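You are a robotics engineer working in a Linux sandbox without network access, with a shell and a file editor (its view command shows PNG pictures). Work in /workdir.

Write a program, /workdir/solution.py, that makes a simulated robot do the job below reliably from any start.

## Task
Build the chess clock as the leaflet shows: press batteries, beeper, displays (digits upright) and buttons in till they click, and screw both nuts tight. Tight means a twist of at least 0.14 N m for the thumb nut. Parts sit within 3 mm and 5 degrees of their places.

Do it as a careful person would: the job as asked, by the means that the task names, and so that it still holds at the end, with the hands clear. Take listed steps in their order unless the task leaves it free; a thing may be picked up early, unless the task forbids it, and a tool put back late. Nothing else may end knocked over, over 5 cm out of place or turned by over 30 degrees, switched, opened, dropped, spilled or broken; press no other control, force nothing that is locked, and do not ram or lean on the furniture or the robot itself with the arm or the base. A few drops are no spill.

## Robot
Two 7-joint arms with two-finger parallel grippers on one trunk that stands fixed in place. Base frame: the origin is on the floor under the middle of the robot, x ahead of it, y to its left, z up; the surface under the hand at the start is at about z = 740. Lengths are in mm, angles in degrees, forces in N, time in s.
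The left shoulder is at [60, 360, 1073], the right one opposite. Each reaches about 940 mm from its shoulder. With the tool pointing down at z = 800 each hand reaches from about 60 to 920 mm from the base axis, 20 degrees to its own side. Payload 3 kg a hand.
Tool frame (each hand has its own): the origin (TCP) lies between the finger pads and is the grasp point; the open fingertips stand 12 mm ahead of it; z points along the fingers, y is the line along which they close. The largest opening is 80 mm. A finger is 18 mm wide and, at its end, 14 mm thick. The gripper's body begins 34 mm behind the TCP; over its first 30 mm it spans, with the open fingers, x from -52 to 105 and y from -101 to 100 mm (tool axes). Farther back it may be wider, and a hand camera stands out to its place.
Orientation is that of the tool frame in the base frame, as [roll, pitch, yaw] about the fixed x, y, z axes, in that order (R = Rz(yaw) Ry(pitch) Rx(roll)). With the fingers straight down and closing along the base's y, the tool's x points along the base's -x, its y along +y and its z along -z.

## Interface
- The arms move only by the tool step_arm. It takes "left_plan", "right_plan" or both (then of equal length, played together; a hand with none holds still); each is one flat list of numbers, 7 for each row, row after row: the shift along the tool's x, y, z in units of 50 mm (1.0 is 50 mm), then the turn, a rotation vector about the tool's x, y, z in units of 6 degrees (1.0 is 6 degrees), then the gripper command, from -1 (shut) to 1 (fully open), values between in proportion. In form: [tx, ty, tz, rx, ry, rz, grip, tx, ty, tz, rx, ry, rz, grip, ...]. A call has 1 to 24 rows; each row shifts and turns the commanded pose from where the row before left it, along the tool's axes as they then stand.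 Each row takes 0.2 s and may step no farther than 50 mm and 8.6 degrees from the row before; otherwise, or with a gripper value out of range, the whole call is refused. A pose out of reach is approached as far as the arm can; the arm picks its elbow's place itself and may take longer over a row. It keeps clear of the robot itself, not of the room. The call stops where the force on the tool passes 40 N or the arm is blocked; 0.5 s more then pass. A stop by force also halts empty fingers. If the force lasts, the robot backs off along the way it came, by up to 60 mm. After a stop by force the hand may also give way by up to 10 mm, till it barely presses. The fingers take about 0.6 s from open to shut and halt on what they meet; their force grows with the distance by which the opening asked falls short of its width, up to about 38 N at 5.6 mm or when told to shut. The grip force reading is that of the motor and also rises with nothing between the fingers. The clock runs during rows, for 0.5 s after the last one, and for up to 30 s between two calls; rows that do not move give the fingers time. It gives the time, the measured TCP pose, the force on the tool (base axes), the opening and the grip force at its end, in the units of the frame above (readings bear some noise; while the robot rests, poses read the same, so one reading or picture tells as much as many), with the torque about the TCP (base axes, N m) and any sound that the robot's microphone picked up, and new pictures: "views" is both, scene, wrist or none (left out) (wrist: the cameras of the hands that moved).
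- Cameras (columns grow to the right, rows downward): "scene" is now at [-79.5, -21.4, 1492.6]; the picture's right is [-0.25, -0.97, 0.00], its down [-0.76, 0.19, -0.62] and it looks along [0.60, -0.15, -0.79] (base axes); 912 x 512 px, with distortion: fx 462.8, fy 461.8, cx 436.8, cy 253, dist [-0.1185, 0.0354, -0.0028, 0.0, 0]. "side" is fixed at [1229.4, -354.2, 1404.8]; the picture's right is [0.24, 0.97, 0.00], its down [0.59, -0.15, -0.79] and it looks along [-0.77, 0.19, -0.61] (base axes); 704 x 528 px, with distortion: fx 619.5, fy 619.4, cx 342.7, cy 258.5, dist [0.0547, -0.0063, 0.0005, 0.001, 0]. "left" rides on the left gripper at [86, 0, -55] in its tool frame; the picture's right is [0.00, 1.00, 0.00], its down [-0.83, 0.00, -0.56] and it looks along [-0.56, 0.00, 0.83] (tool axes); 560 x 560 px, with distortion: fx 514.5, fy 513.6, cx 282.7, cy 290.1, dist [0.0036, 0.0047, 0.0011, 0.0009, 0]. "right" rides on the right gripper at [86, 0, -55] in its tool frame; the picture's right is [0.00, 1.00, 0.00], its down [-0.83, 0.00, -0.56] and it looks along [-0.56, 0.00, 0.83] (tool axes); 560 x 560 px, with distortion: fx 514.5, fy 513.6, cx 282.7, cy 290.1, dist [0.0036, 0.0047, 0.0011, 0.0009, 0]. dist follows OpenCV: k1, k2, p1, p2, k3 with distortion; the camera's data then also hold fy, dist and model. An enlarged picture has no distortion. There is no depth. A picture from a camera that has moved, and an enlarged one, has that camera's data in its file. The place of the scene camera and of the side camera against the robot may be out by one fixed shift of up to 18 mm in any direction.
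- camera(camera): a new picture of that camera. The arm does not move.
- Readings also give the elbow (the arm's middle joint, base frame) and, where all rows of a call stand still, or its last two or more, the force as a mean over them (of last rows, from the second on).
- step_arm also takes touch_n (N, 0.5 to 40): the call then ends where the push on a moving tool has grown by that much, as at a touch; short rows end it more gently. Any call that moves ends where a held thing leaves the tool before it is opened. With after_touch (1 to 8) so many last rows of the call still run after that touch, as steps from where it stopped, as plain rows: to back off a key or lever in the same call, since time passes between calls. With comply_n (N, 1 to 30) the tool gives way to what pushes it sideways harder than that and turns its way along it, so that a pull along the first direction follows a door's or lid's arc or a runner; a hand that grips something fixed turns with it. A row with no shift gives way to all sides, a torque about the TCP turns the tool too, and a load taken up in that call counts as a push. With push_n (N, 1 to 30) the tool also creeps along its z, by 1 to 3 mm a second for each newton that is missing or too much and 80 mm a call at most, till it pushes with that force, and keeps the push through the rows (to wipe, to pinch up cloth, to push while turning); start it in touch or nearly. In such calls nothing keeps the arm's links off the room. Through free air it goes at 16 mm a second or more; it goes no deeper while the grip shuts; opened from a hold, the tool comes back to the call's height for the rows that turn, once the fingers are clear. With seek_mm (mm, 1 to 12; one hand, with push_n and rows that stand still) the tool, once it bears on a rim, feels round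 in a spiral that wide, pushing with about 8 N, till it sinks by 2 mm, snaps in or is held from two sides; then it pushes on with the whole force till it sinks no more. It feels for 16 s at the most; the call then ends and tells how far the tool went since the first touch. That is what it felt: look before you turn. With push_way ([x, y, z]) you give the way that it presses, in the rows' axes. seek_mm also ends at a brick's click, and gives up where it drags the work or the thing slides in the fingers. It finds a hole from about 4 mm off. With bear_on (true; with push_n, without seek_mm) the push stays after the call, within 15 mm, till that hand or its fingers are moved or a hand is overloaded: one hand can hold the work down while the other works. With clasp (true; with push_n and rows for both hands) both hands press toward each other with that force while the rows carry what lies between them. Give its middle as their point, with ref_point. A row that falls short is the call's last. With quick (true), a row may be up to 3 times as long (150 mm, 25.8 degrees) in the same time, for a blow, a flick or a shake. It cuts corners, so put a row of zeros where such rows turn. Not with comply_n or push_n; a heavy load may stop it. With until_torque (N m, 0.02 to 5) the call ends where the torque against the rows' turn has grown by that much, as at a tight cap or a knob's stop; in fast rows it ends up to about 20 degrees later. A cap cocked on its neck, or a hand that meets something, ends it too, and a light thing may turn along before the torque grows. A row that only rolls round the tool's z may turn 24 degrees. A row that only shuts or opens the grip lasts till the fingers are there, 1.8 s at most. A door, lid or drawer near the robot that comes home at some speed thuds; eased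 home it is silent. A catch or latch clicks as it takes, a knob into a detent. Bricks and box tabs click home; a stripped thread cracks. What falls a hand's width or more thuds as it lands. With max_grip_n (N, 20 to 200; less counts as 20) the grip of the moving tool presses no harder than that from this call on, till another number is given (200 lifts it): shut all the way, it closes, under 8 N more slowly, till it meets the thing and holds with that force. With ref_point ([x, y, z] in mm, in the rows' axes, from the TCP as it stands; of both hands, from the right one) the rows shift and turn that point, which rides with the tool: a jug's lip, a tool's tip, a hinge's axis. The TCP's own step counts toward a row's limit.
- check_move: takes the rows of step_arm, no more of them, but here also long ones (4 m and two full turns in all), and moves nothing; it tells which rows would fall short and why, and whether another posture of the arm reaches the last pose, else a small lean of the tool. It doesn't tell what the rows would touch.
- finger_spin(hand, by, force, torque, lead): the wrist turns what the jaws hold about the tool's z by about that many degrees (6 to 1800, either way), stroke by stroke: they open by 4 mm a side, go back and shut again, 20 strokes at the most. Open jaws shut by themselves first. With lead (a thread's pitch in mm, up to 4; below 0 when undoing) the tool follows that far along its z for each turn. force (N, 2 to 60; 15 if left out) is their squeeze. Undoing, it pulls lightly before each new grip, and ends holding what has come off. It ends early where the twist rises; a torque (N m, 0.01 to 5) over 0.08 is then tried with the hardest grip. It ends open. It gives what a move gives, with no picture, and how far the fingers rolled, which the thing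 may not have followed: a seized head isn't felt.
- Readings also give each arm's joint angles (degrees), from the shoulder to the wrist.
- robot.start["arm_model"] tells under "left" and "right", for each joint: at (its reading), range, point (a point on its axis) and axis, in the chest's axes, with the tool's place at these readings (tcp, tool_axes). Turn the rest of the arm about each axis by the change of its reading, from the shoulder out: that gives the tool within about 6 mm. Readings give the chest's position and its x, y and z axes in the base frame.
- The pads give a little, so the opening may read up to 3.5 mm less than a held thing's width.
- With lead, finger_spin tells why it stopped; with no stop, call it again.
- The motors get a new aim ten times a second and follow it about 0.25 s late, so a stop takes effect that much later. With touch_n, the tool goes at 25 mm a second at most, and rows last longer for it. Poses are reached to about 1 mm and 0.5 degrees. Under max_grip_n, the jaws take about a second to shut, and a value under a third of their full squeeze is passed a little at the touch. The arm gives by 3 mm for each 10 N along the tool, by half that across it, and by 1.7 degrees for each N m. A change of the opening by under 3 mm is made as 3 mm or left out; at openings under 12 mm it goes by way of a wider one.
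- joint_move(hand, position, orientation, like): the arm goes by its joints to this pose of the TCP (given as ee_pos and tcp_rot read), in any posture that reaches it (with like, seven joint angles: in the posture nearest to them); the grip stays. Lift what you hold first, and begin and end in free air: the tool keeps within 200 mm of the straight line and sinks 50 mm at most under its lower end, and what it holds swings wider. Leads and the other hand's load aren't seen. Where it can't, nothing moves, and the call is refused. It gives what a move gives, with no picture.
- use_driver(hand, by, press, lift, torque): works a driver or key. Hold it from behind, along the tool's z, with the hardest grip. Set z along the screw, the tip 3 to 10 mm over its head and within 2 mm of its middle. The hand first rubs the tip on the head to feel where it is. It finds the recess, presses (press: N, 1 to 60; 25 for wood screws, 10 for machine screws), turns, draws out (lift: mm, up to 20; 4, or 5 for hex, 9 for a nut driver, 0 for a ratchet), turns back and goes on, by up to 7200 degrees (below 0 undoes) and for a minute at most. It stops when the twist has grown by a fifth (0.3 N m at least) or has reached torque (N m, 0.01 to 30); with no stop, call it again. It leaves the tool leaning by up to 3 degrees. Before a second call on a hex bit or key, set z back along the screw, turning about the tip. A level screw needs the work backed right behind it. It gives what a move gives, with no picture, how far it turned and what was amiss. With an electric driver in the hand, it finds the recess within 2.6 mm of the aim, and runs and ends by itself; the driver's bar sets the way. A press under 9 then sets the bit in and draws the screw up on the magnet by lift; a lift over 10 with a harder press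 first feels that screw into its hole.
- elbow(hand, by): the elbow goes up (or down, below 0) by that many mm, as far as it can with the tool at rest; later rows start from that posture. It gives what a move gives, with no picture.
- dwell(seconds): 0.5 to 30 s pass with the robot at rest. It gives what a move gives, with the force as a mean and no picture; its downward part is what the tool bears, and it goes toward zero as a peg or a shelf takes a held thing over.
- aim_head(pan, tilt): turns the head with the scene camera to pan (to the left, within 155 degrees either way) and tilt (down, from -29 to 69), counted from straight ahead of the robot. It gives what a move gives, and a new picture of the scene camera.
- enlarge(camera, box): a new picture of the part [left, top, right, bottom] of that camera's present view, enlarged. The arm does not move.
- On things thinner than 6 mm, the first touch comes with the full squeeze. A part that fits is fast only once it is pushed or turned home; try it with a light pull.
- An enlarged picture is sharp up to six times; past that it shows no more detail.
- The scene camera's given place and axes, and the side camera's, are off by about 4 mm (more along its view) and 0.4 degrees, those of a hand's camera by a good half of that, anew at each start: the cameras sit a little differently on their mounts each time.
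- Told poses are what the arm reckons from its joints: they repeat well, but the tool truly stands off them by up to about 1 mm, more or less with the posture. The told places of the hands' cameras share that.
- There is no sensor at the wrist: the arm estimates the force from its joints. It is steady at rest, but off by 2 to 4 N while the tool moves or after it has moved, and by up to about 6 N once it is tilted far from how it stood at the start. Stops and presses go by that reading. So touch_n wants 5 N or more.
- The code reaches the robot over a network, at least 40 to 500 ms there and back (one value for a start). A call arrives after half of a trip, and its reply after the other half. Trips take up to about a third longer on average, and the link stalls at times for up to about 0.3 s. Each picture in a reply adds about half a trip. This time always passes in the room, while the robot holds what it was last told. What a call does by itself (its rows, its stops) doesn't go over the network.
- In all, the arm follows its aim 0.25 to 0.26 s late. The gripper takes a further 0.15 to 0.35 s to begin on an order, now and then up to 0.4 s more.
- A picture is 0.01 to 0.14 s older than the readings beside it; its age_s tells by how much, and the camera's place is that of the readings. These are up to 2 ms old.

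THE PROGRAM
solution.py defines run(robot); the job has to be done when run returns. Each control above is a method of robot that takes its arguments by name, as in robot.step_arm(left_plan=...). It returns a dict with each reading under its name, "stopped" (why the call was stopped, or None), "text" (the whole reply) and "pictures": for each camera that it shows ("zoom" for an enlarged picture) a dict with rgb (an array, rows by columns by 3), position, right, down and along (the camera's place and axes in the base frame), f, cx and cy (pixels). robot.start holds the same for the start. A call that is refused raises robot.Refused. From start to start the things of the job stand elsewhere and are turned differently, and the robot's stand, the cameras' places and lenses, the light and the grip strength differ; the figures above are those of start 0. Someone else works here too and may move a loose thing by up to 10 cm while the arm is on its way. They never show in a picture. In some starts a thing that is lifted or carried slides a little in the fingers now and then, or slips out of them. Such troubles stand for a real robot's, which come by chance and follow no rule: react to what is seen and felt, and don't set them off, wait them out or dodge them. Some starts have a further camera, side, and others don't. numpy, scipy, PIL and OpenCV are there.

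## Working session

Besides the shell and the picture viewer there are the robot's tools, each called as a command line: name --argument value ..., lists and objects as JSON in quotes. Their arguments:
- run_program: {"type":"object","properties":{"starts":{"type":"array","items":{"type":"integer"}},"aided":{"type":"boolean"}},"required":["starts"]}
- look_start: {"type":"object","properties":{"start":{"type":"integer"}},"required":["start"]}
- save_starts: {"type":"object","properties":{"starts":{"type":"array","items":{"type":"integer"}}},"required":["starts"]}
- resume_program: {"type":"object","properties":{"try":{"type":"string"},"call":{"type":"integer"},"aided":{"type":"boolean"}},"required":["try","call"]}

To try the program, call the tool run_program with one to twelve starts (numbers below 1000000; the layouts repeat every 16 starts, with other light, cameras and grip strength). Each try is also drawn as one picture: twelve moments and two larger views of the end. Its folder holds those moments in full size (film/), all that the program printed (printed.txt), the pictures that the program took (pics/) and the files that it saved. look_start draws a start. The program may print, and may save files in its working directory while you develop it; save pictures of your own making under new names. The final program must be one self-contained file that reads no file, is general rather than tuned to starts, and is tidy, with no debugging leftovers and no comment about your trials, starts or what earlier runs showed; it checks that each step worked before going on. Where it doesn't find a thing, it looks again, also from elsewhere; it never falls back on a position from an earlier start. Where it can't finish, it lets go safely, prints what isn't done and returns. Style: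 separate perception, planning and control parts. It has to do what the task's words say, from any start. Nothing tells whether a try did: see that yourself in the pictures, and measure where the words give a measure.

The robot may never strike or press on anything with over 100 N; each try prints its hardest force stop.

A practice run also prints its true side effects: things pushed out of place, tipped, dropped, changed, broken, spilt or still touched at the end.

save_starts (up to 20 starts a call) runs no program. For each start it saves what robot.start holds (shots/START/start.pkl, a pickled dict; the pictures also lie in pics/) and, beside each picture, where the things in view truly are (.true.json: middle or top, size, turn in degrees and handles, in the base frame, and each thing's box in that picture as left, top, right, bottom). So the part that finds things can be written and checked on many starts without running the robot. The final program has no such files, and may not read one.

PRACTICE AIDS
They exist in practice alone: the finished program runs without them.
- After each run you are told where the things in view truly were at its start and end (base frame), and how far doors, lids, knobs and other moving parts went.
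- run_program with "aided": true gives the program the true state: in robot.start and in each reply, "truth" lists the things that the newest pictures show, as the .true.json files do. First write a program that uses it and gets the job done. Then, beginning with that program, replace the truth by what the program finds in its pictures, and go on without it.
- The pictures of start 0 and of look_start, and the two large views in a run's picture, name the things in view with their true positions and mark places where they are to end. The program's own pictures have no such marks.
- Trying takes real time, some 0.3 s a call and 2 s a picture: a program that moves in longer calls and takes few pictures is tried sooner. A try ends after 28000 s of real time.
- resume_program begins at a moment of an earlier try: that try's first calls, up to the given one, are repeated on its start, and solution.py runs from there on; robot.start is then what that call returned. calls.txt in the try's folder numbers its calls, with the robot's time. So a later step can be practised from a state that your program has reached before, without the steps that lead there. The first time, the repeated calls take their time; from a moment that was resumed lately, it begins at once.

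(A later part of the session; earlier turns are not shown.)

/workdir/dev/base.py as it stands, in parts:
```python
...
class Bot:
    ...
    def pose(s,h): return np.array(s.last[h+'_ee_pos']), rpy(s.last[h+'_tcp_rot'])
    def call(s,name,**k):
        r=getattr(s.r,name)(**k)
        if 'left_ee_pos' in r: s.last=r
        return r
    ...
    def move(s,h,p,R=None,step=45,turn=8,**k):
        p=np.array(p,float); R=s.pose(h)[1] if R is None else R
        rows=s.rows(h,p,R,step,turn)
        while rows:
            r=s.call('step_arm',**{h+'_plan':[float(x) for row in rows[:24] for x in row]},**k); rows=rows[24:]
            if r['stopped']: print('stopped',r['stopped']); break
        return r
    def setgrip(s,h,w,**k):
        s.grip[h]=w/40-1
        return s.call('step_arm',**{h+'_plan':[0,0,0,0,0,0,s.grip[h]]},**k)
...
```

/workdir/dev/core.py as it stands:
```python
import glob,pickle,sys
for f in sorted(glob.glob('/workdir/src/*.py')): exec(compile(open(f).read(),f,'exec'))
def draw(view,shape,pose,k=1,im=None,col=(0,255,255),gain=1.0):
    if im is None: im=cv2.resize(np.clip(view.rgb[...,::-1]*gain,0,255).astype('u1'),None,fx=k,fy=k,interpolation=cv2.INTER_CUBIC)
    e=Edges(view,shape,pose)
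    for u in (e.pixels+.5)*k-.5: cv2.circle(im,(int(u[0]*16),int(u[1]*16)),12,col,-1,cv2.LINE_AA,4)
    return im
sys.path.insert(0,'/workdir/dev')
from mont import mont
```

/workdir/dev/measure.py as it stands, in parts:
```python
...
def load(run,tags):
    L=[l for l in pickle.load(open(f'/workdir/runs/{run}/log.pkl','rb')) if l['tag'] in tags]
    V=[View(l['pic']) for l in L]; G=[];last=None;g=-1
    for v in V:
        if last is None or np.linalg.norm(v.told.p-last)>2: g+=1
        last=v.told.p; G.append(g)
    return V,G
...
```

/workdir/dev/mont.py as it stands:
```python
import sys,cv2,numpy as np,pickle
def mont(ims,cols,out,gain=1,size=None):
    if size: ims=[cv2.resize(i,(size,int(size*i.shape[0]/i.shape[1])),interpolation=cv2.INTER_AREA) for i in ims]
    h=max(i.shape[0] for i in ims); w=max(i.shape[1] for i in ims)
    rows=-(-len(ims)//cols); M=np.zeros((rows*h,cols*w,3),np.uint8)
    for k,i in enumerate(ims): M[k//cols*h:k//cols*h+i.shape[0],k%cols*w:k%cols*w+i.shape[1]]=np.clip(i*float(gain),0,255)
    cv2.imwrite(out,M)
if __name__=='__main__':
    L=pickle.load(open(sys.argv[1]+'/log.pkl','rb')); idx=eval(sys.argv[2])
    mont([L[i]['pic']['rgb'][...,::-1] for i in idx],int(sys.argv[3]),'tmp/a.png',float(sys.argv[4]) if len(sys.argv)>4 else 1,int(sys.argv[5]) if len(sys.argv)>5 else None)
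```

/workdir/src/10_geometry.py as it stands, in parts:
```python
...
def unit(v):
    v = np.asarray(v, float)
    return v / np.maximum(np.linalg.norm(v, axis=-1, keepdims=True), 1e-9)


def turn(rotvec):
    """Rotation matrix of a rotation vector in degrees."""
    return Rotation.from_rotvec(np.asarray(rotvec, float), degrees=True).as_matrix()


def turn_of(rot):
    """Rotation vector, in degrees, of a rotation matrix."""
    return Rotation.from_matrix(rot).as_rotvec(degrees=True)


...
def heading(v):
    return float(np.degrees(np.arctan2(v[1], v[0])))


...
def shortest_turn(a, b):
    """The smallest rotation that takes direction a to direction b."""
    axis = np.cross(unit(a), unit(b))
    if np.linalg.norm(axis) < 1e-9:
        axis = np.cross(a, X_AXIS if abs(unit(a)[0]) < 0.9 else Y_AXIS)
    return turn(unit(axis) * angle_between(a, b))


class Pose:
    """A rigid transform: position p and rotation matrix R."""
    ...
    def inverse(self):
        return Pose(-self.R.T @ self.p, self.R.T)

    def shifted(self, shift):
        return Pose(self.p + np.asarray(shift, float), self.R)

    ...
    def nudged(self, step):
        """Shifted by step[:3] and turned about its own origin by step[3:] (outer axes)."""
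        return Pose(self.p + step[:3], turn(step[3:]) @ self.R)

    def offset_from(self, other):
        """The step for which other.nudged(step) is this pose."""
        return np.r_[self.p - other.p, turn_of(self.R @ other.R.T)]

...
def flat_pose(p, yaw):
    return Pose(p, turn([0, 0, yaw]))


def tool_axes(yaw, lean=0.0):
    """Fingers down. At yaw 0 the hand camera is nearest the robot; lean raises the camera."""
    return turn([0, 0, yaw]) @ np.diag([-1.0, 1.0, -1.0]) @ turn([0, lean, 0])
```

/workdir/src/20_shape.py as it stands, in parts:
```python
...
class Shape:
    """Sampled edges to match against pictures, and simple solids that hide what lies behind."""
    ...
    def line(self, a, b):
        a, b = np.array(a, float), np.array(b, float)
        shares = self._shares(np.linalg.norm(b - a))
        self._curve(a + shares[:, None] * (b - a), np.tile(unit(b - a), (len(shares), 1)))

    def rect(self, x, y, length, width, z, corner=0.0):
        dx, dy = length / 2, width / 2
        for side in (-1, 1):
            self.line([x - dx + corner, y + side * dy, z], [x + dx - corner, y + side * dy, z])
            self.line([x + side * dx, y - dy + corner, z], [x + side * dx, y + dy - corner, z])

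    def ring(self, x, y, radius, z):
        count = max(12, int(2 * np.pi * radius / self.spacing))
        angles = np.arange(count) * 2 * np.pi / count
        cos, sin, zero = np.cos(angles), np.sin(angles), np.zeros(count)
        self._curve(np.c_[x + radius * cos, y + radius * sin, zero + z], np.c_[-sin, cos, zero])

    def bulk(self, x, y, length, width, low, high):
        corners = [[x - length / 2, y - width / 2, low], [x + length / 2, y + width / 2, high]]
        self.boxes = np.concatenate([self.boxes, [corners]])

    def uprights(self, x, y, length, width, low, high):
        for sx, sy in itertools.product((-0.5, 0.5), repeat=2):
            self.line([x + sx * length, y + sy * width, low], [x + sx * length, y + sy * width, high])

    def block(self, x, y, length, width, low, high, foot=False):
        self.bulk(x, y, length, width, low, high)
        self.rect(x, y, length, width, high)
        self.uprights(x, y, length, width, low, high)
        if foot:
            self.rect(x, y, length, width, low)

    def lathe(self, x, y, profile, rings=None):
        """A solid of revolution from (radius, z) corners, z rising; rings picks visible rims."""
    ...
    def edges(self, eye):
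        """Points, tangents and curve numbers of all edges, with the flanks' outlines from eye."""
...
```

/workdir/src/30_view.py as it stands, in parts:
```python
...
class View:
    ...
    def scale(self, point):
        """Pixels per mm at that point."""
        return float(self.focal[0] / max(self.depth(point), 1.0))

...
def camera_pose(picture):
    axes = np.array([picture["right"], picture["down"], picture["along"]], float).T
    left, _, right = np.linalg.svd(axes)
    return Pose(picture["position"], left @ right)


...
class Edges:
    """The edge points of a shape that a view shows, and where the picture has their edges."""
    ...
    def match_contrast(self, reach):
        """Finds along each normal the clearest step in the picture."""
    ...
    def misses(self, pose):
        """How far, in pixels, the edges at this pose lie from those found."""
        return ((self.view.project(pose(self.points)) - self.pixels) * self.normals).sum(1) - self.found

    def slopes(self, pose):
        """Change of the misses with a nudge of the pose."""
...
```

View /workdir/tmp/a.png

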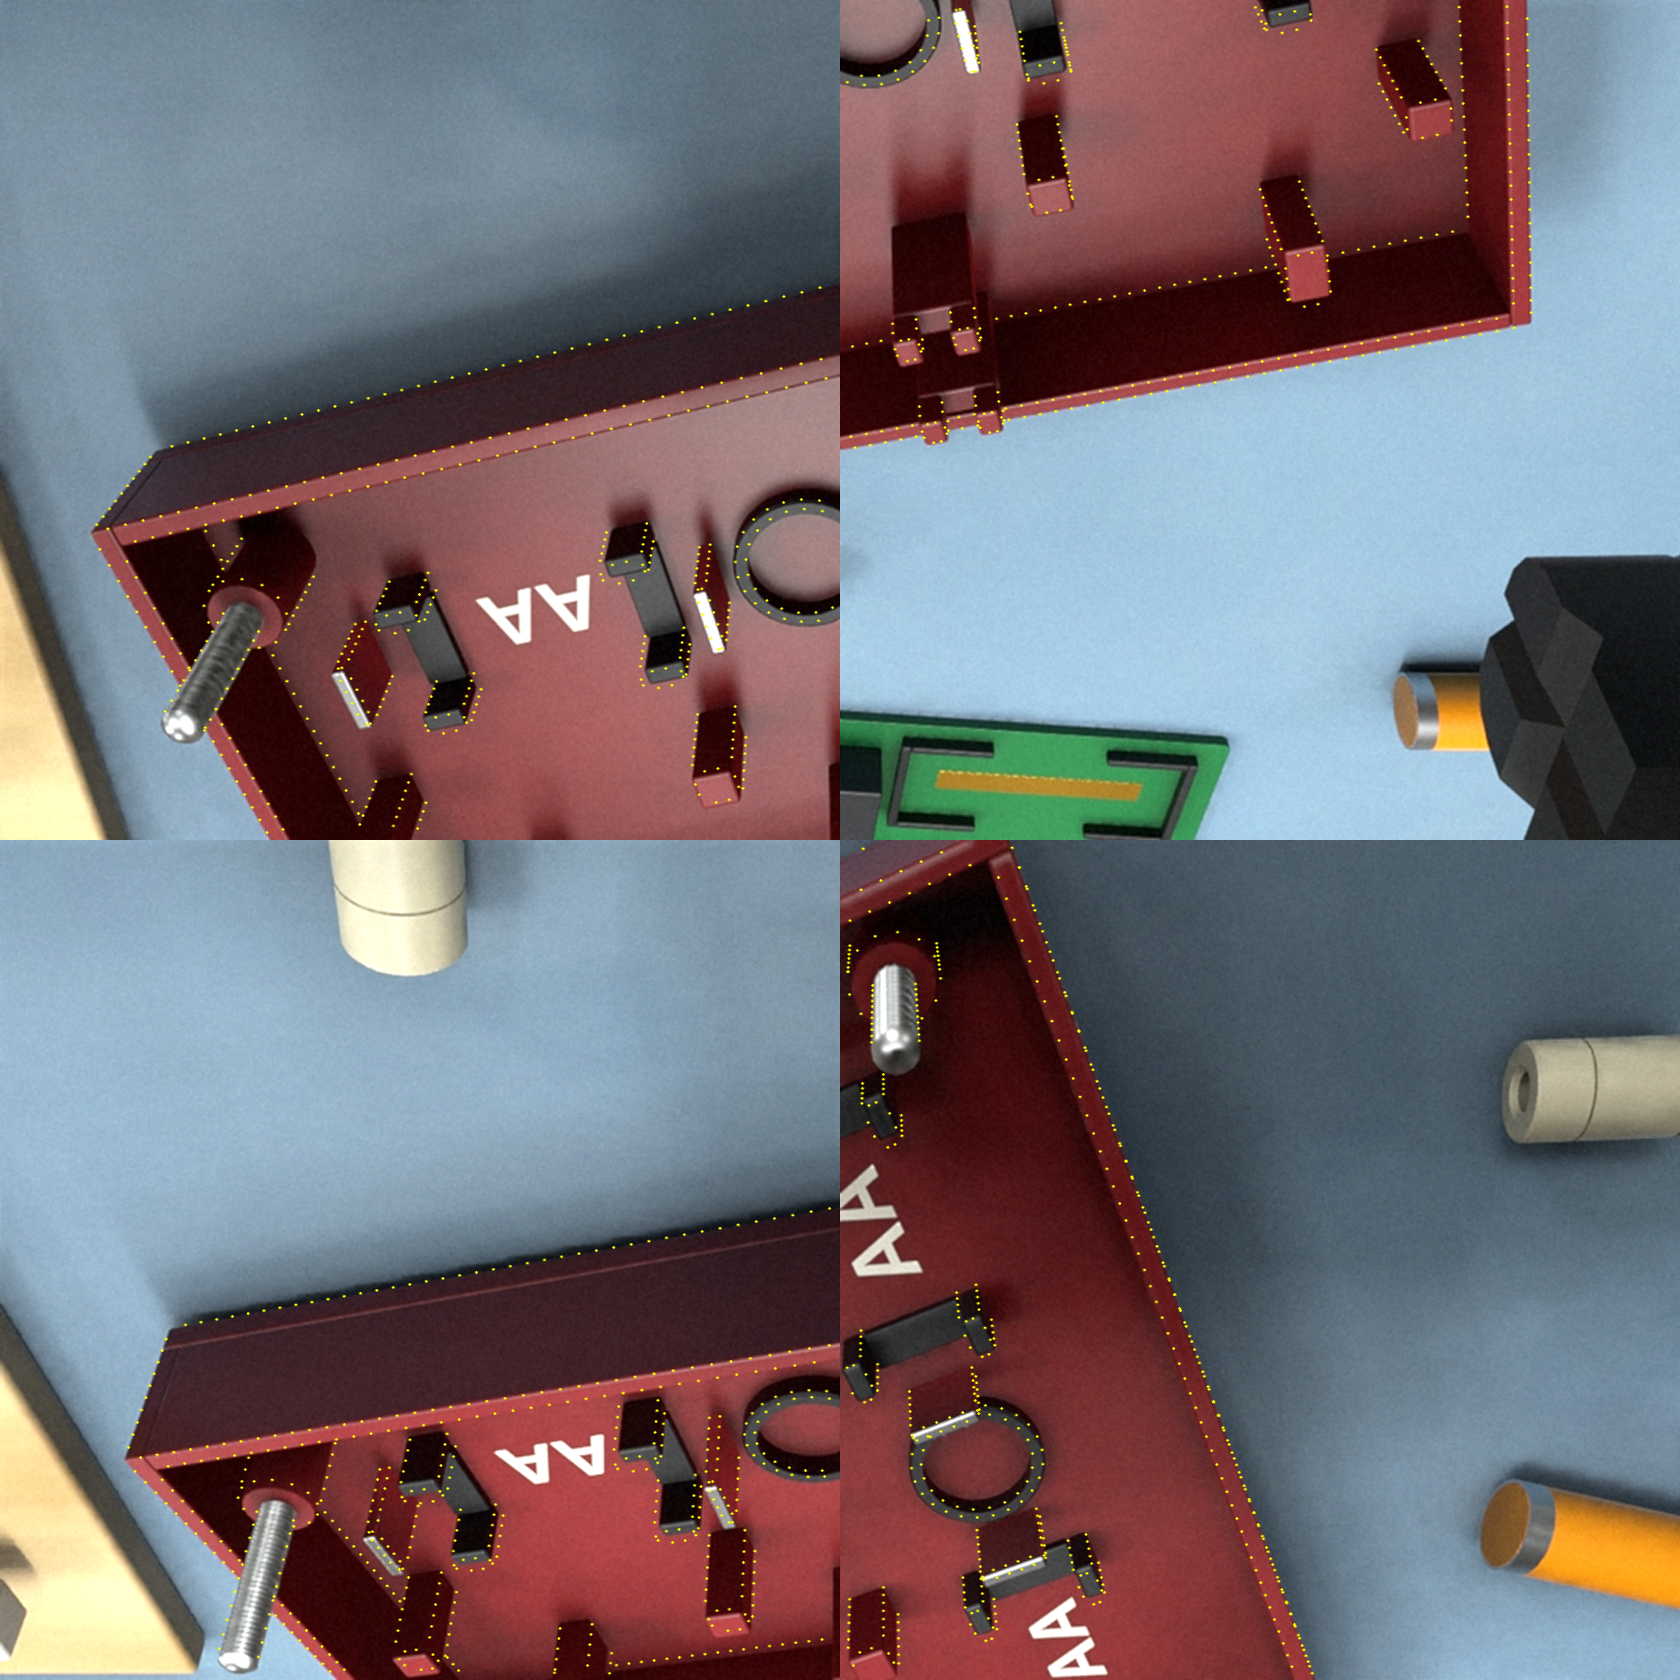

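```bash
cd /workdir; cat >> dev/measure.py <<'E'
def dims(sets,reaches,free_sd=(0.3,.04),psd=3):
    """sets: list of dict(build,par,V,G,pose,fix,cam). joint fit of dimension params."""
    cams=sorted({s['cam'] for s in sets}); n=6*len(cams); sd=[3,3,3,.4,.4,.4]*len(cams); pars={}
    for s in sets:
        if id(s['par']) not in pars: pars[id(s['par'])]=(n,dict(s['par']),s['par']); n+=len(s['par']); sd+=[psd]*len(s['par'])
        s['o']=n; n+=6; sd+=list(s.get('fix',[100]*6)); s['g']=n; g=max(s['G'])+1; n+=6*g; sd+=([free_sd[0]]*3+[free_sd[1]]*3)*g
    sd=np.array(sd,float); x=np.zeros(n)
    for reach in reaches:
        A=np.diag(1/sd**2); b=-x/sd**2; meds=[]
        for s in sets:
            po,p0,par=pars[id(s['par'])]; ci=6*cams.index(s['cam']); c=Pose().nudged(x[ci:ci+6])
            for i,k in enumerate(par): par[k]=p0[k]+x[po+i]
            sh=s['build'](**par); sp=[s['build'](**{**par,k:par[k]+1e-5}) for k in par]
            P=s['P']=s['pose'].nudged(x[s['o']:s['o']+6]); s['shape']=sh; allm=[]
            for v,g in zip(s['V'],s['G']):
                go=s['g']+6*g; v.camera=v.told.nudged(x[go:go+6])@c
                e=Edges(v,sh,P)
                if not len(e): continue
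                e.match_contrast(max(1.5,reach*v.scale(P.p))); eye=P.inverse()(v.camera.p); base=sh.edges(eye)[0]
                ix={p.tobytes():i for i,p in enumerate(base)}; idx=[ix[p.tobytes()] for p in e.points]
                m=e.misses(P); J0=e.slopes(P); cc=max(.6,reach*v.scale(P.p)/2); w=e.weights/(1+(m/cc)**2)**2
                J=np.zeros((len(m),n)); J[:,s['o']:s['o']+6]=J0; gr=J0[:,:3]; W=P(e.points); Jc=-np.c_[gr,np.radians(np.cross(W-v.camera.p,gr))]
                J[:,go:go+6]=Jc; J[:,ci:ci+3]=Jc[:,:3]@v.camera.R; J[:,ci+3:ci+6]=Jc[:,3:]@v.camera.R
                for i,q in enumerate(sp):
                    pe=q.edges(eye)[0]
                    if len(pe)==len(base): J[:,po+i]=(((pe-base)[idx]/1e-5)*(gr@P.R)).sum(1)
                A+=J.T@(J*w[:,None]); b-=J.T@(w*m); allm.append(m[e.weights>.5])
            meds.append(np.median(np.abs(np.concatenate(allm))).round(2))
        x+=1.3*np.linalg.solve(A,b)
    print('med',meds); print('cams',x[:6*len(cams)].round(2))
    for s in sets: print(s['P'],'stance rms',x[s['g']:s['g']+6*(max(s['G'])+1)].reshape(-1,6).std(0).round(2))
    for po,p0,par in pars.values(): print({k:round(float(v),2) for k,v in par.items()})
E
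cat > dev/models0.py <<'E'
CASE=dict(H=26,F=3,W=2.5,sx=73,sy=-32,br=5,bz=20,sr=2.5,p1=73,p2=20,py=12,pw=6,pz=20,p3=54,p3y=34,p3l=6,p3w=10,p3z=24,c1=13.6,c2=66.4,by=-14,ct=1.6,cw=10,cz=17,k1=23.5,k2=56.5,kl=6,ky=9,kw=3,kz=15,r1=10,r2=8.3,rz=7,a1=26,a2=42.5,ax=4.3,al=3.5,aw=4,az=32,az0=26)
def case_shape(H,F,W,sx,sy,br,bz,sr,p1,p2,py,pw,pz,p3,p3y,p3l,p3w,p3z,c1,c2,by,ct,cw,cz,k1,k2,kl,ky,kw,kz,r1,r2,rz,a1,a2,ax,al,aw,az,az0):
    s=Shape(2.5)
    s.bulk(0,0,170,100,0,F)
    for k in(-1,1):
        s.bulk(0,k*(50-W/2),170,W,0,H); s.bulk(k*(85-W/2),0,W,100,0,H)
    s.rect(0,0,170,100,H); s.rect(0,0,170-2*W,100-2*W,H); s.rect(0,0,170,100,0); s.uprights(0,0,170,100,0,H); s.rect(0,0,170-2*W,100-2*W,F)
    for k in(-1,1):
        s.lathe(k*sx,sy,[(br,F),(br,bz),(sr,bz),(sr,47)],rings=[1])
        s.block(k*p1,py,pw,pw,F,pz); s.block(k*p2,py,pw,pw,F,pz); s.block(k*p3,p3y,p3l,p3w,F,p3z)
        for x in (c1,c2): s.block(k*x,by,ct,cw,F,cz)
        for x in (k1,k2):
            s.bulk(k*x,by,kl,20,F,5)
            for y in(-1,1): s.block(k*x,by+y*ky,kl,kw,F,kz)
        for y in (a1,a2): s.block(k*ax,y,al,aw,az0,az)
    for y in (a1,a2): s.bulk(0,y,2*ax+al,aw,F,az0); s.line([-1.5,y+aw/2,az0],[1.5,y+aw/2,az0]); s.line([-1.5,y-aw/2,az0],[1.5,y-aw/2,az0])
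    s.ring(0,by,r1,rz); s.ring(0,by,r2,rz)
    return s
COVER=dict(H=14.5,T=28,ry=34,rw=24,rl=140,wx=42,wy=-2.2,wl=60.4,ww=26.4,sx=73,sy=-32,sr=3,b1=13,b2=39,br=7.5,px=50,py=34,pr=4.6,qx=30,qw=14)
def cover_shape(H,T,ry,rw,rl,wx,wy,wl,ww,sx,sy,sr,b1,b2,br,px,py,pr,qx,qw):
    s=Shape(2.5)
    s.block(0,0,170,100,0,H,foot=True)
    s.bulk(0,ry,128,rw,H,T);s.bulk(0,ry,rl,12,H,T); s.rect(0,ry,rl,rw,T,7); s.rect(0,ry,rl,rw,H,7)
    for k in(-1,1):
        s.rect(k*wx,wy,wl,ww,H); s.ring(k*sx,sy,sr,H); s.ring(k*b1,sy,br,H); s.ring(k*b2,sy,br,H); s.ring(k*px,py,pr,T); s.rect(k*qx,py,qw,qw,T)
    return s
BOARD=dict(H=2,by=12,bl=12,bw=24,bz=14,sx=73,sy=-18,sr=3,gx=42,gy=12,gl=44,gw=6,b1=13,b2=39,pr=2.3,pr2=1.7,pz=8,ix=12.5,ox=71.5,iy=12.5,t=2,fz=5)
def board_shape(H,by,bl,bw,bz,sx,sy,sr,gx,gy,gl,gw,b1,b2,pr,pr2,pz,ix,ox,iy,t,fz):
    s=Shape(2.5)
    s.bulk(0,0,160,60,0,H); s.rect(0,0,160,60,H,3); s.rect(0,0,160,60,0,3)
    s.block(0,by,bl,bw,H,bz,foot=True)
    for k in(-1,1):
        s.ring(k*sx,sy,sr,H); s.rect(k*gx,gy,gl,gw,H)
        for x in(b1,b2): s.lathe(k*x,sy,[(pr,H),(pr,pz-1),(pr2,pz)],rings=[2])
        for x in (ix-t/2,ox+t/2): s.block(k*x,gy,t,2*iy,H,fz,foot=True)
        for x in (ix+8,ox-8):
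            for y in(-1,1): s.block(k*x,gy+y*(iy+t/2),16,t,H,fz,foot=True)
    return s
E
cat > tmp/m2.py <<'E'
exec(open('/workdir/dev/measure.py').read()); exec(open('/workdir/dev/models0.py').read())
S=[]
def add(run,tags,b,par,p,yaw,cam,fix=[100,100,100,.1,.1,100],sel=None):
    V,G=load(run,tags)
    if sel: V=[V[i] for i in sel]; G=list(range(len(V)))
    S.append(dict(build=b,par=par,V=V,G=G,pose=flat_pose(p,yaw),fix=fix,cam=cam))
add('005_start6',['clock case','clock casez'],case_shape,CASE,[518,-143.6,740],-76.3,0)
add('005_start6',['clock cover','clock coverz'],cover_shape,COVER,[650,-347,740],-89.5,0)
add('005_start6',['circuit board','circuit boardz'],board_shape,BOARD,[703,-155,740],83,1)
add('003_start4',['case'],case_shape,CASE,[610,-30,740],-90,2)
add('003_start4',['cover'],cover_shape,COVER,[790,-337,740],-30,2)
dims(S,[4,4,3,3,3,2,2,2,2,1.5,1.5,1.5,1,1,1,1,1,.7,.7,.7,.7,.5,.5,.5,.5],psd=1)
mont([draw(S[k]['V'][i],S[k]['shape'],S[k]['P'],1.5,gain=1.3) for k,i in ((0,6),(0,11),(2,6),(2,11))],2,'tmp/a.png')
E
time python3 tmp/m2.py
```

```text
med [np.float64(0.28), np.float64(0.21), np.float64(0.49), np.float64(0.25), np.float64(0.18)]
cams [-1.57  1.77 -2.1   0.04 -0.1   0.21  1.58  3.38  2.08  0.16  0.13  0.4   1.27 -0.32  2.43 -0.13  0.24  0.37]
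at [ 518.9 -143.6  740.7], turned -76.4, tilted 0.1 stance rms [0.19 0.13 0.24 0.03 0.05 0.02]
at [ 649.6 -346.8  740.6], turned -89.5, tilted 0.1 stance rms [0.19 0.18 0.2  0.01 0.02 0.02]
at [ 703.9 -154.7  741.9], turned 82.7, tilted 0.3 stance rms [0.2  0.11 0.6  0.02 0.02 0.07]
at [609.3 -30.  740.2], turned -90.0, tilted 0.1 stance rms [0.09 0.12 0.15 0.01 0.01 0.01]
at [ 789.2 -337.   740.2], turned -29.6, tilted 0.0 stance rms [0.1  0.1  0.15 0.01 0.01 0.01]
{'H': 25.33, 'F': 5.79, 'W': 2.83, 'sx': 73.13, 'sy': -32.05, 'br': 4.93, 'bz': 22.47, 'sr': 2.52, 'p1': 73.08, 'p2': 20.01, 'py': 12.0, 'pw': 5.7, 'pz': 22.29, 'p3': 54.09, 'p3y': 34.04, 'p3l': 5.8, 'p3w': 9.6, 'p3z': 23.32, 'c1': 14.47, 'c2': 65.56, 'by': -13.97, 'ct': 0.0, 'cw': 9.9, 'cz': 19.23, 'k1': 23.08, 'k2': 57.12, 'kl': 5.73, 'ky': 9.2, 'kw': 2.76, 'kz': 14.9, 'r1': 9.76, 'r2': 9.76, 'rz': 8.51, 'a1': 25.91, 'a2': 42.25, 'ax': 4.22, 'al': 3.38, 'aw': 4.33, 'az': 33.22, 'az0': 27.14}
{'H': 14.62, 'T': 27.46, 'ry': 34.06, 'rw': 23.74, 'rl': 139.86, 'wx': 42.02, 'wy': -1.99, 'wl': 60.41, 'ww': 26.38, 'sx': 73.03, 'sy': -31.99, 'sr': 2.98, 'b1': 13.01, 'b2': 39.02, 'br': 7.43, 'px': 50.05, 'py': 34.14, 'pr': 4.59, 'qx': 30.07, 'qw': 14.13}
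{'H': 2.31, 'by': 9.69, 'bl': 15.42, 'bw': 23.74, 'bz': 12.9, 'sx': 72.84, 'sy': -16.71, 'sr': 2.25, 'gx': 41.66, 'gy': 11.98, 'gl': 44.31, 'gw': 6.05, 'b1': 12.96, 'b2': 38.86, 'pr': 1.78, 'pr2': 0.0, 'pz': 8.82, 'ix': 11.76, 'ox': 71.99, 'iy': 13.41, 't': 0.0, 'fz': 3.6}
real	0m45.777s
user	1m18.565s
sys	0m0.542s
```

View /workdir/tmp/a.png

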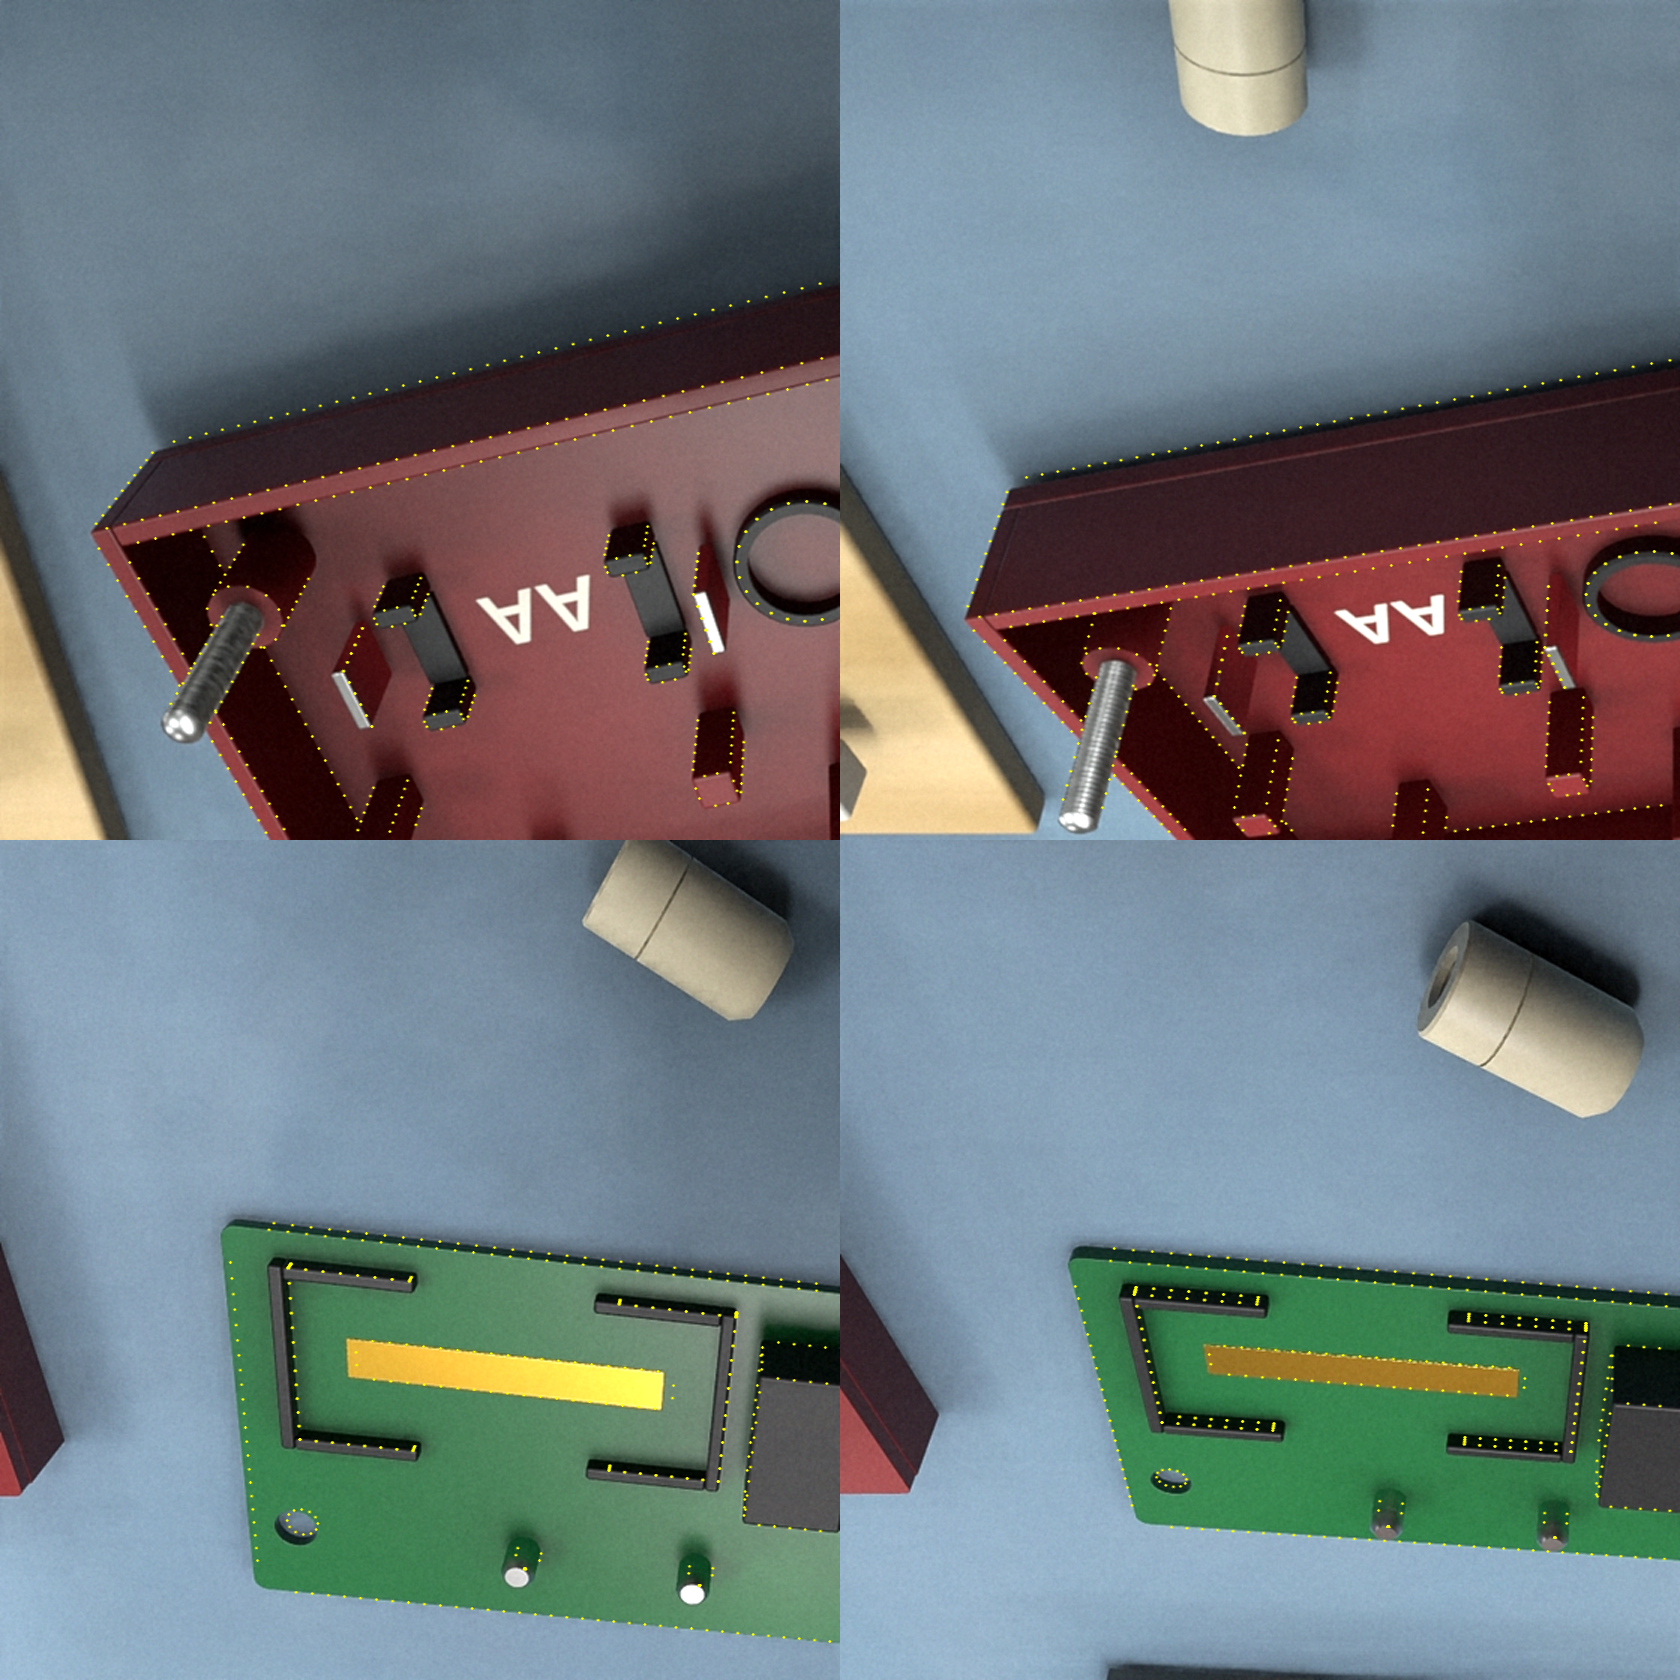

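```bash
cd /workdir; cat > tmp/c1.py <<'E'
exec(open('/workdir/dev/core.py').read())
ims=[]
for i in range(16):
    s=pickle.load(open(f'shots/{i}/start.pkl','rb'))
    for c in ('left','right'):
        ims.append(s['pictures'][c]['rgb'][...,::-1])
    p=s['pictures']['left']; T=Pose(s['left_ee_pos'],Rotation.from_euler('xyz',s['left_tcp_rot'],degrees=True).as_matrix()); m=T.inverse()@camera_pose(p)
    print(i,list(s['pictures']),m.p.round(1),m.R[:,2].round(3),p['f'],s['pictures']['scene']['f'],s['pictures']['scene']['position'],s['chest position'],s['head pan, tilt'],s['left_ee_pos'],s['right_ee_pos'])
mont(ims,8,'tmp/a.png',size=240)
E
python3 tmp/c1.py
```

```text
0 ['scene', 'right', 'left', 'side'] [ 85.   -0.7 -54.7] [-0.563 -0.002  0.827] 514.5 462.8 [ -79.5  -21.4 1492.6] [-0.0, -0.1, 1072.9] [-14.2, 51.8] [621.8, 127.1, 1023.4] [532.9, -386.1, 990.6]
1 ['scene', 'right', 'left', 'side'] [ 87.2   0.7 -53.7] [-0.563 -0.     0.826] 514.5 452.5 [ -75.3  -14.8 1496.1] [0.0, 0.0, 1073.0] [-9.5, 49.5] [604.0, 179.8, 1024.5] [528.7, -279.5, 1067.7]
2 ['scene', 'right', 'left', 'side'] [ 84.7  -0.8 -54.6] [-0.56  -0.     0.828] 514.5 459.6 [ -72.2  -21.8 1502.5] [-0.2, -0.0, 1073.0] [-13.3, 45.5] [542.3, 94.8, 1017.6] [436.1, -273.6, 1060.5]
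3 ['scene', 'right', 'left', 'side'] [ 86.4  -0.7 -54.7] [-0.562  0.001  0.827] 514.5 414.3 [ -73.2   10.2 1498.2] [-0.1, -0.2, 1073.1] [6.4, 48.2] [535.9, 202.8, 981.3] [560.8, -185.9, 1038.8]
4 ['scene', 'right', 'left', 'side'] [ 86.5   0.4 -54.3] [-0.563 -0.001  0.827] 514.5 422.5 [ -76.1  -19.1 1496.2] [0.1, 0.1, 1072.9] [-12.2, 49.5] [479.4, 74.1, 1041.3] [512.4, -373.8, 984.1]
5 ['scene', 'right', 'left', 'side'] [ 85.3  -1.1 -54.2] [-0.562  0.001  0.827] 514.5 393.6 [ -74.3  -11.3 1496.7] [-0.1, -0.1, 1073.0] [-7.2, 49.2] [641.6, 229.5, 991.7] [500.7, -313.5, 1001.7]
6 ['scene', 'right', 'left', 'side'] [ 84.6   0.5 -54.4] [-0.56  -0.     0.828] 514.5 418.3 [ -76.3  -18.3 1495.7] [0.0, 0.0, 1073.0] [-11.7, 49.8] [532.3, 93.8, 1087.4] [414.1, -386.0, 980.3]
7 ['scene', 'right', 'left', 'side'] [ 86.    0.7 -54.7] [-0.563 -0.001  0.827] 514.5 356.8 [ -66.5   33.1 1518.8] [0.0, 0.1, 1073.0] [18.8, 36.1] [592.5, 252.7, 1048.6] [495.2, -168.4, 1055.1]
8 ['scene', 'right', 'left', 'side'] [ 84.8  -1.1 -54.5] [-0.562 -0.002  0.827] 514.5 466.3 [ -69.1   11.3 1504.6] [-0.1, 0.0, 1073.1] [6.8, 44.3] [638.3, 209.7, 984.0] [592.6, -300.7, 1035.8]
9 ['scene', 'right', 'left', 'side'] [ 84.8  -1.  -54.7] [-0.562 -0.001  0.827] 514.5 428.0 [ -71.9  -10.  1500. ] [0.2, -0.0, 1072.9] [-6.2, 47.1] [526.0, 99.6, 1013.8] [431.3, -320.9, 1030.4]
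10 ['scene', 'right', 'left', 'side'] [ 84.7  -0.2 -54.4] [-0.562 -0.     0.827] 514.5 412.4 [ -71.3  -12.5 1501.3] [-0.0, -0.1, 1073.0] [-7.7, 46.3] [655.5, 173.5, 1054.5] [536.1, -288.9, 1012.7]
11 ['scene', 'right', 'left', 'side'] [ 86.8  -1.  -54.2] [-0.563  0.     0.827] 514.5 406.3 [ -73.4    2.2 1497. ] [0.0, -0.1, 1073.0] [1.4, 48.9] [650.8, 205.9, 1047.6] [481.7, -178.8, 1027.2]
12 ['scene', 'right', 'left', 'side'] [ 84.7   0.7 -54.4] [-0.562  0.     0.827] 514.5 393.0 [ -71.     1.7 1500.6] [-0.0, -0.0, 1073.0] [1.0, 46.7] [565.3, 282.6, 1080.0] [534.8, -254.1, 1004.7]
13 ['scene', 'right', 'left', 'side'] [ 86.    0.6 -54.3] [-0.563  0.001  0.827] 514.5 419.2 [ -74.4    7.5 1496.1] [0.1, 0.1, 1073.1] [4.8, 49.5] [480.0, 187.7, 1014.5] [618.5, -295.1, 998.7]
14 ['scene', 'right', 'left', 'side'] [ 85.9   0.8 -54.6] [-0.563  0.001  0.826] 514.5 370.6 [-7.0400e+01  2.0000e-01  1.5014e+03] [-0.0, 0.2, 1072.9] [0.1, 46.2] [503.8, 197.4, 992.4] [527.9, -234.3, 1033.0]
15 ['scene', 'right', 'left', 'side'] [ 84.3   0.4 -54.6] [-0.563  0.002  0.827] 514.5 454.8 [ -74.9   -8.6 1495.6] [-0.0, 0.2, 1073.0] [-5.5, 49.9] [530.9, 243.5, 1089.6] [644.9, -263.2, 1038.5]
```

View /workdir/tmp/a.png

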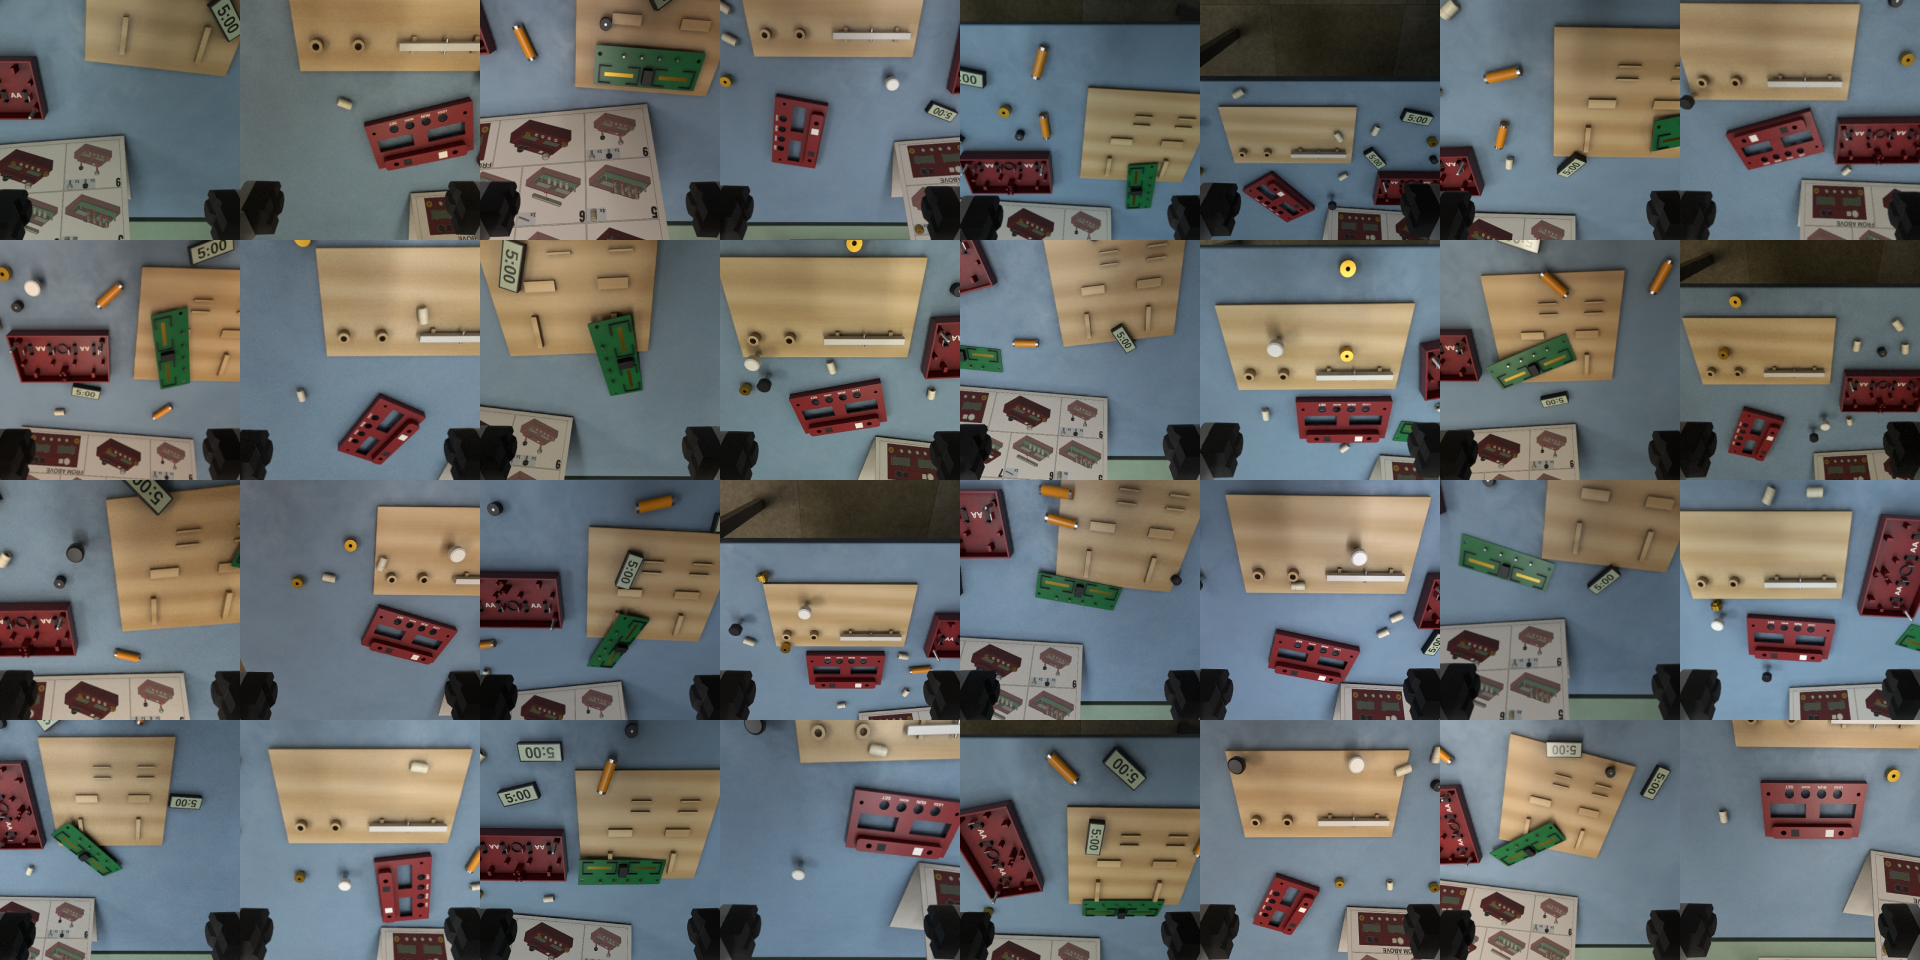

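```bash
cd /workdir; cat > src/50_kin.py <<'E'
# ======================================================================================
# Planning: reach, clearance and the choice of grasps
# ======================================================================================


class Kinematics:
    """One arm's joints, from the robot's own description of them."""

    EASY = np.array([0.0, 25.0, 0.0, 110.0, 0.0, 50.0, -45.0])
    STIFFNESS = np.array([0.25, 0.2, 1.0, 0.2, 0.3, 0.2, 0.1])

    def __init__(self, model, chest):
        self.rest = np.array(model["at"], float)
        self.limits = np.array(model["range"], float)
        self.points = chest(model["point"])
        self.axes = unit(model["axis"]) @ chest.R.T
        self.tool = chest @ Pose(model["tcp"], unit(model["tool_axes"]).T)
        self.shoulder = self.points[0]

    def chain(self, joints):
        """Points on the joint axes, the axes and the tool's pose."""
        moved, points, axes = Pose(), [], []
        for point, axis, rot in zip(self.points, self.axes,
                                    turn(self.axes * (joints - self.rest)[:, None])):
            points.append(moved(point))
            axes.append(moved.R @ axis)
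            moved = moved @ Pose(point - rot @ point, rot)
        return np.array(points), np.array(axes), moved @ self.tool

    def strain(self, joints):
        """How awkward a posture is: far from the easy one, near a limit, or stretched out."""
        room = np.minimum(joints - self.limits[:, 0], self.limits[:, 1] - joints)
        return float(np.linalg.norm(self.STIFFNESS * (joints - self.EASY))
                     + 2 * np.maximum(25 - room, 0).sum() + 2 * max(60 - joints[3], 0))

    def settle(self, target, seed, bias=None, margin=7.0):
        """Joints that reach target, found from seed and drawn towards bias; None if it fails."""
        low, high = self.limits[:, 0] + margin, self.limits[:, 1] - margin
        low[3] = max(low[3], 36.0)
        bias = self.EASY if bias is None else bias
        joints = np.clip(seed, low, high)
        for step in range(40):
            points, axes, tool = self.chain(joints)
            miss = target.offset_from(tool) * [1, 1, 1, 4, 4, 4]
            slopes = np.vstack([np.radians(np.cross(axes, tool.p - points)).T, 4 * axes.T])
            pull = (0.05 * self.STIFFNESS) ** 2
            change, free = np.zeros(7), np.ones(7, bool)
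            for _ in range(3):
                part = slopes[:, free]
                change[:] = 0
                change[free] = np.linalg.solve(
                    part.T @ part + np.diag(pull[free] + 0.002 + 1e-3 * np.linalg.norm(miss)),
                    part.T @ miss + (pull * (bias - joints))[free])
                stuck = ((joints <= low) & (change < 0)) | ((joints >= high) & (change > 0))
                if not stuck.any():
                    break
                free &= ~stuck
            change *= min(1.0, 30 / max(np.abs(change).max(), 1e-9))
            joints = np.clip(joints + change, low, high)
            if np.abs(change).max() < 0.3:
                break
        miss = target.offset_from(self.chain(joints)[2])
        return joints if np.linalg.norm(miss[:3]) < 1.5 and np.linalg.norm(miss[3:]) < 1 else None

    def posture(self, target):
        """The least awkward joints for a tool pose, or None where it is out of reach."""
        wrist = target.p - 207 * target.R[:, 2]
        if np.linalg.norm(wrist - self.shoulder) > 810:
            return None
        seed = self.EASY.copy()
        seed[0] = heading(wrist - self.shoulder) * self.axes[0, 2]
        _, axes, tool = self.chain(seed)
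        tipped = shortest_turn(tool.R[:, 2], target.R[:, 2])
        roll = turn_of(target.R @ (tipped @ tool.R).T) @ (tipped @ axes[6])
        found = []
        for last in seed[6] + roll + np.array([-360.0, 0.0, 360.0]):
            if self.limits[6, 0] - 50 < last < self.limits[6, 1] + 50:
                found.append(self.settle(target, np.r_[seed[:6], last]))
        return min((joints for joints in found if joints is not None), key=self.strain, default=None)


E
cat > dev/mk.sh <<'E'
#!/bin/bash
# usage: mk.sh extra.py  -> solution.py = src + extra
cd /workdir; cat src/*.py "$@" > solution.py
E
chmod +x dev/mk.sh
cat > tmp/t.py <<'E'
def run(robot):
    b=Bot(robot); s=robot.start; np.set_printoptions(suppress=True,precision=2,linewidth=150)
    chest=Pose(s['chest position'],np.array(s['chest axes']).T)
    K={h:Kinematics(s['arm_model'][h],chest) for h in('left','right')}
    def jm(h,T):
        t=time.time(); q=K[h].posture(T); dt=time.time()-t; t0=b.last['time_s']
        if q is None: print('none',T); return
        try: r=b.call('joint_move',hand=h,position=T.p.tolist(),orientation=Rotation.from_matrix(T.R).as_euler('xyz',degrees=True).tolist(),like=q.tolist())
        except robot.Refused as e: print('REF',e); return
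        qq=np.array(r[h+'_joint angles'])
        print(h,q.round(),qq.round(),'err',T.offset_from(Pose(*b.pose(h))),'fk',K[h].chain(qq)[2].offset_from(Pose(*b.pose(h)))[:3].round(1),'t',round(r['time_s']-t0,1),round(dt,3),r['stopped'])
    jm('left',Pose([420,480,1000],tool_axes(0)))
    print(b.last['text'])
    for yaw in (0,90,170,-170,-120,-60): jm('right',Pose([600,-100,900],tool_axes(yaw)))
    jm('right',Pose([700,-500,900],tool_axes(0,34)))
    T=Pose([560,-620,800],tool_axes(0))
    jm('right',T)
    for i in range(3):
        b.call('dwell',seconds=.5); print('dwell',T.offset_from(Pose(*b.pose('right'))))
    for i in range(2):
        b.call('step_arm',right_plan=[0,0,0,0,0,0,1]); print('zero',T.offset_from(Pose(*b.pose('right'))))
    for d in ([0,0,0],[0,0,0],[0,0,0],[.5,0,0],[1,0,0],[1,.5,0],[0,0,0],[0,0,-20],[0,0,-20],[0,0,0],[0,0,0],[30,30,0],[30,30,0],[30,30,0]):
        U=T.shifted(d); b.move('right',U.p,U.R); print(d,U.offset_from(Pose(*b.pose('right'))),b.last['right_contact_force'])
    b.setgrip('right',0)
    for tn in (5,8):
        b.move('right',[560,-620,765]); r=b.move('right',[560,-620,745],step=2,touch_n=tn); print(r['text'][:900] if tn==5 else '',r['stopped'],r['right_ee_pos'],r['right_contact_force'])
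        r=b.call('dwell',seconds=.5); print(r['right_ee_pos'],r['right_contact_force'])
        r=b.call('step_arm',right_plan=[0,0,0,0,0,0,-1]*6,push_n=20); print(r['stopped'],r['right_ee_pos'],r['right_contact_force'])
    print(r['text'])
    b.move('right',[560,-620,900])
E
dev/mk.sh dev/base.py tmp/t.py
```

```text
(no output)
```

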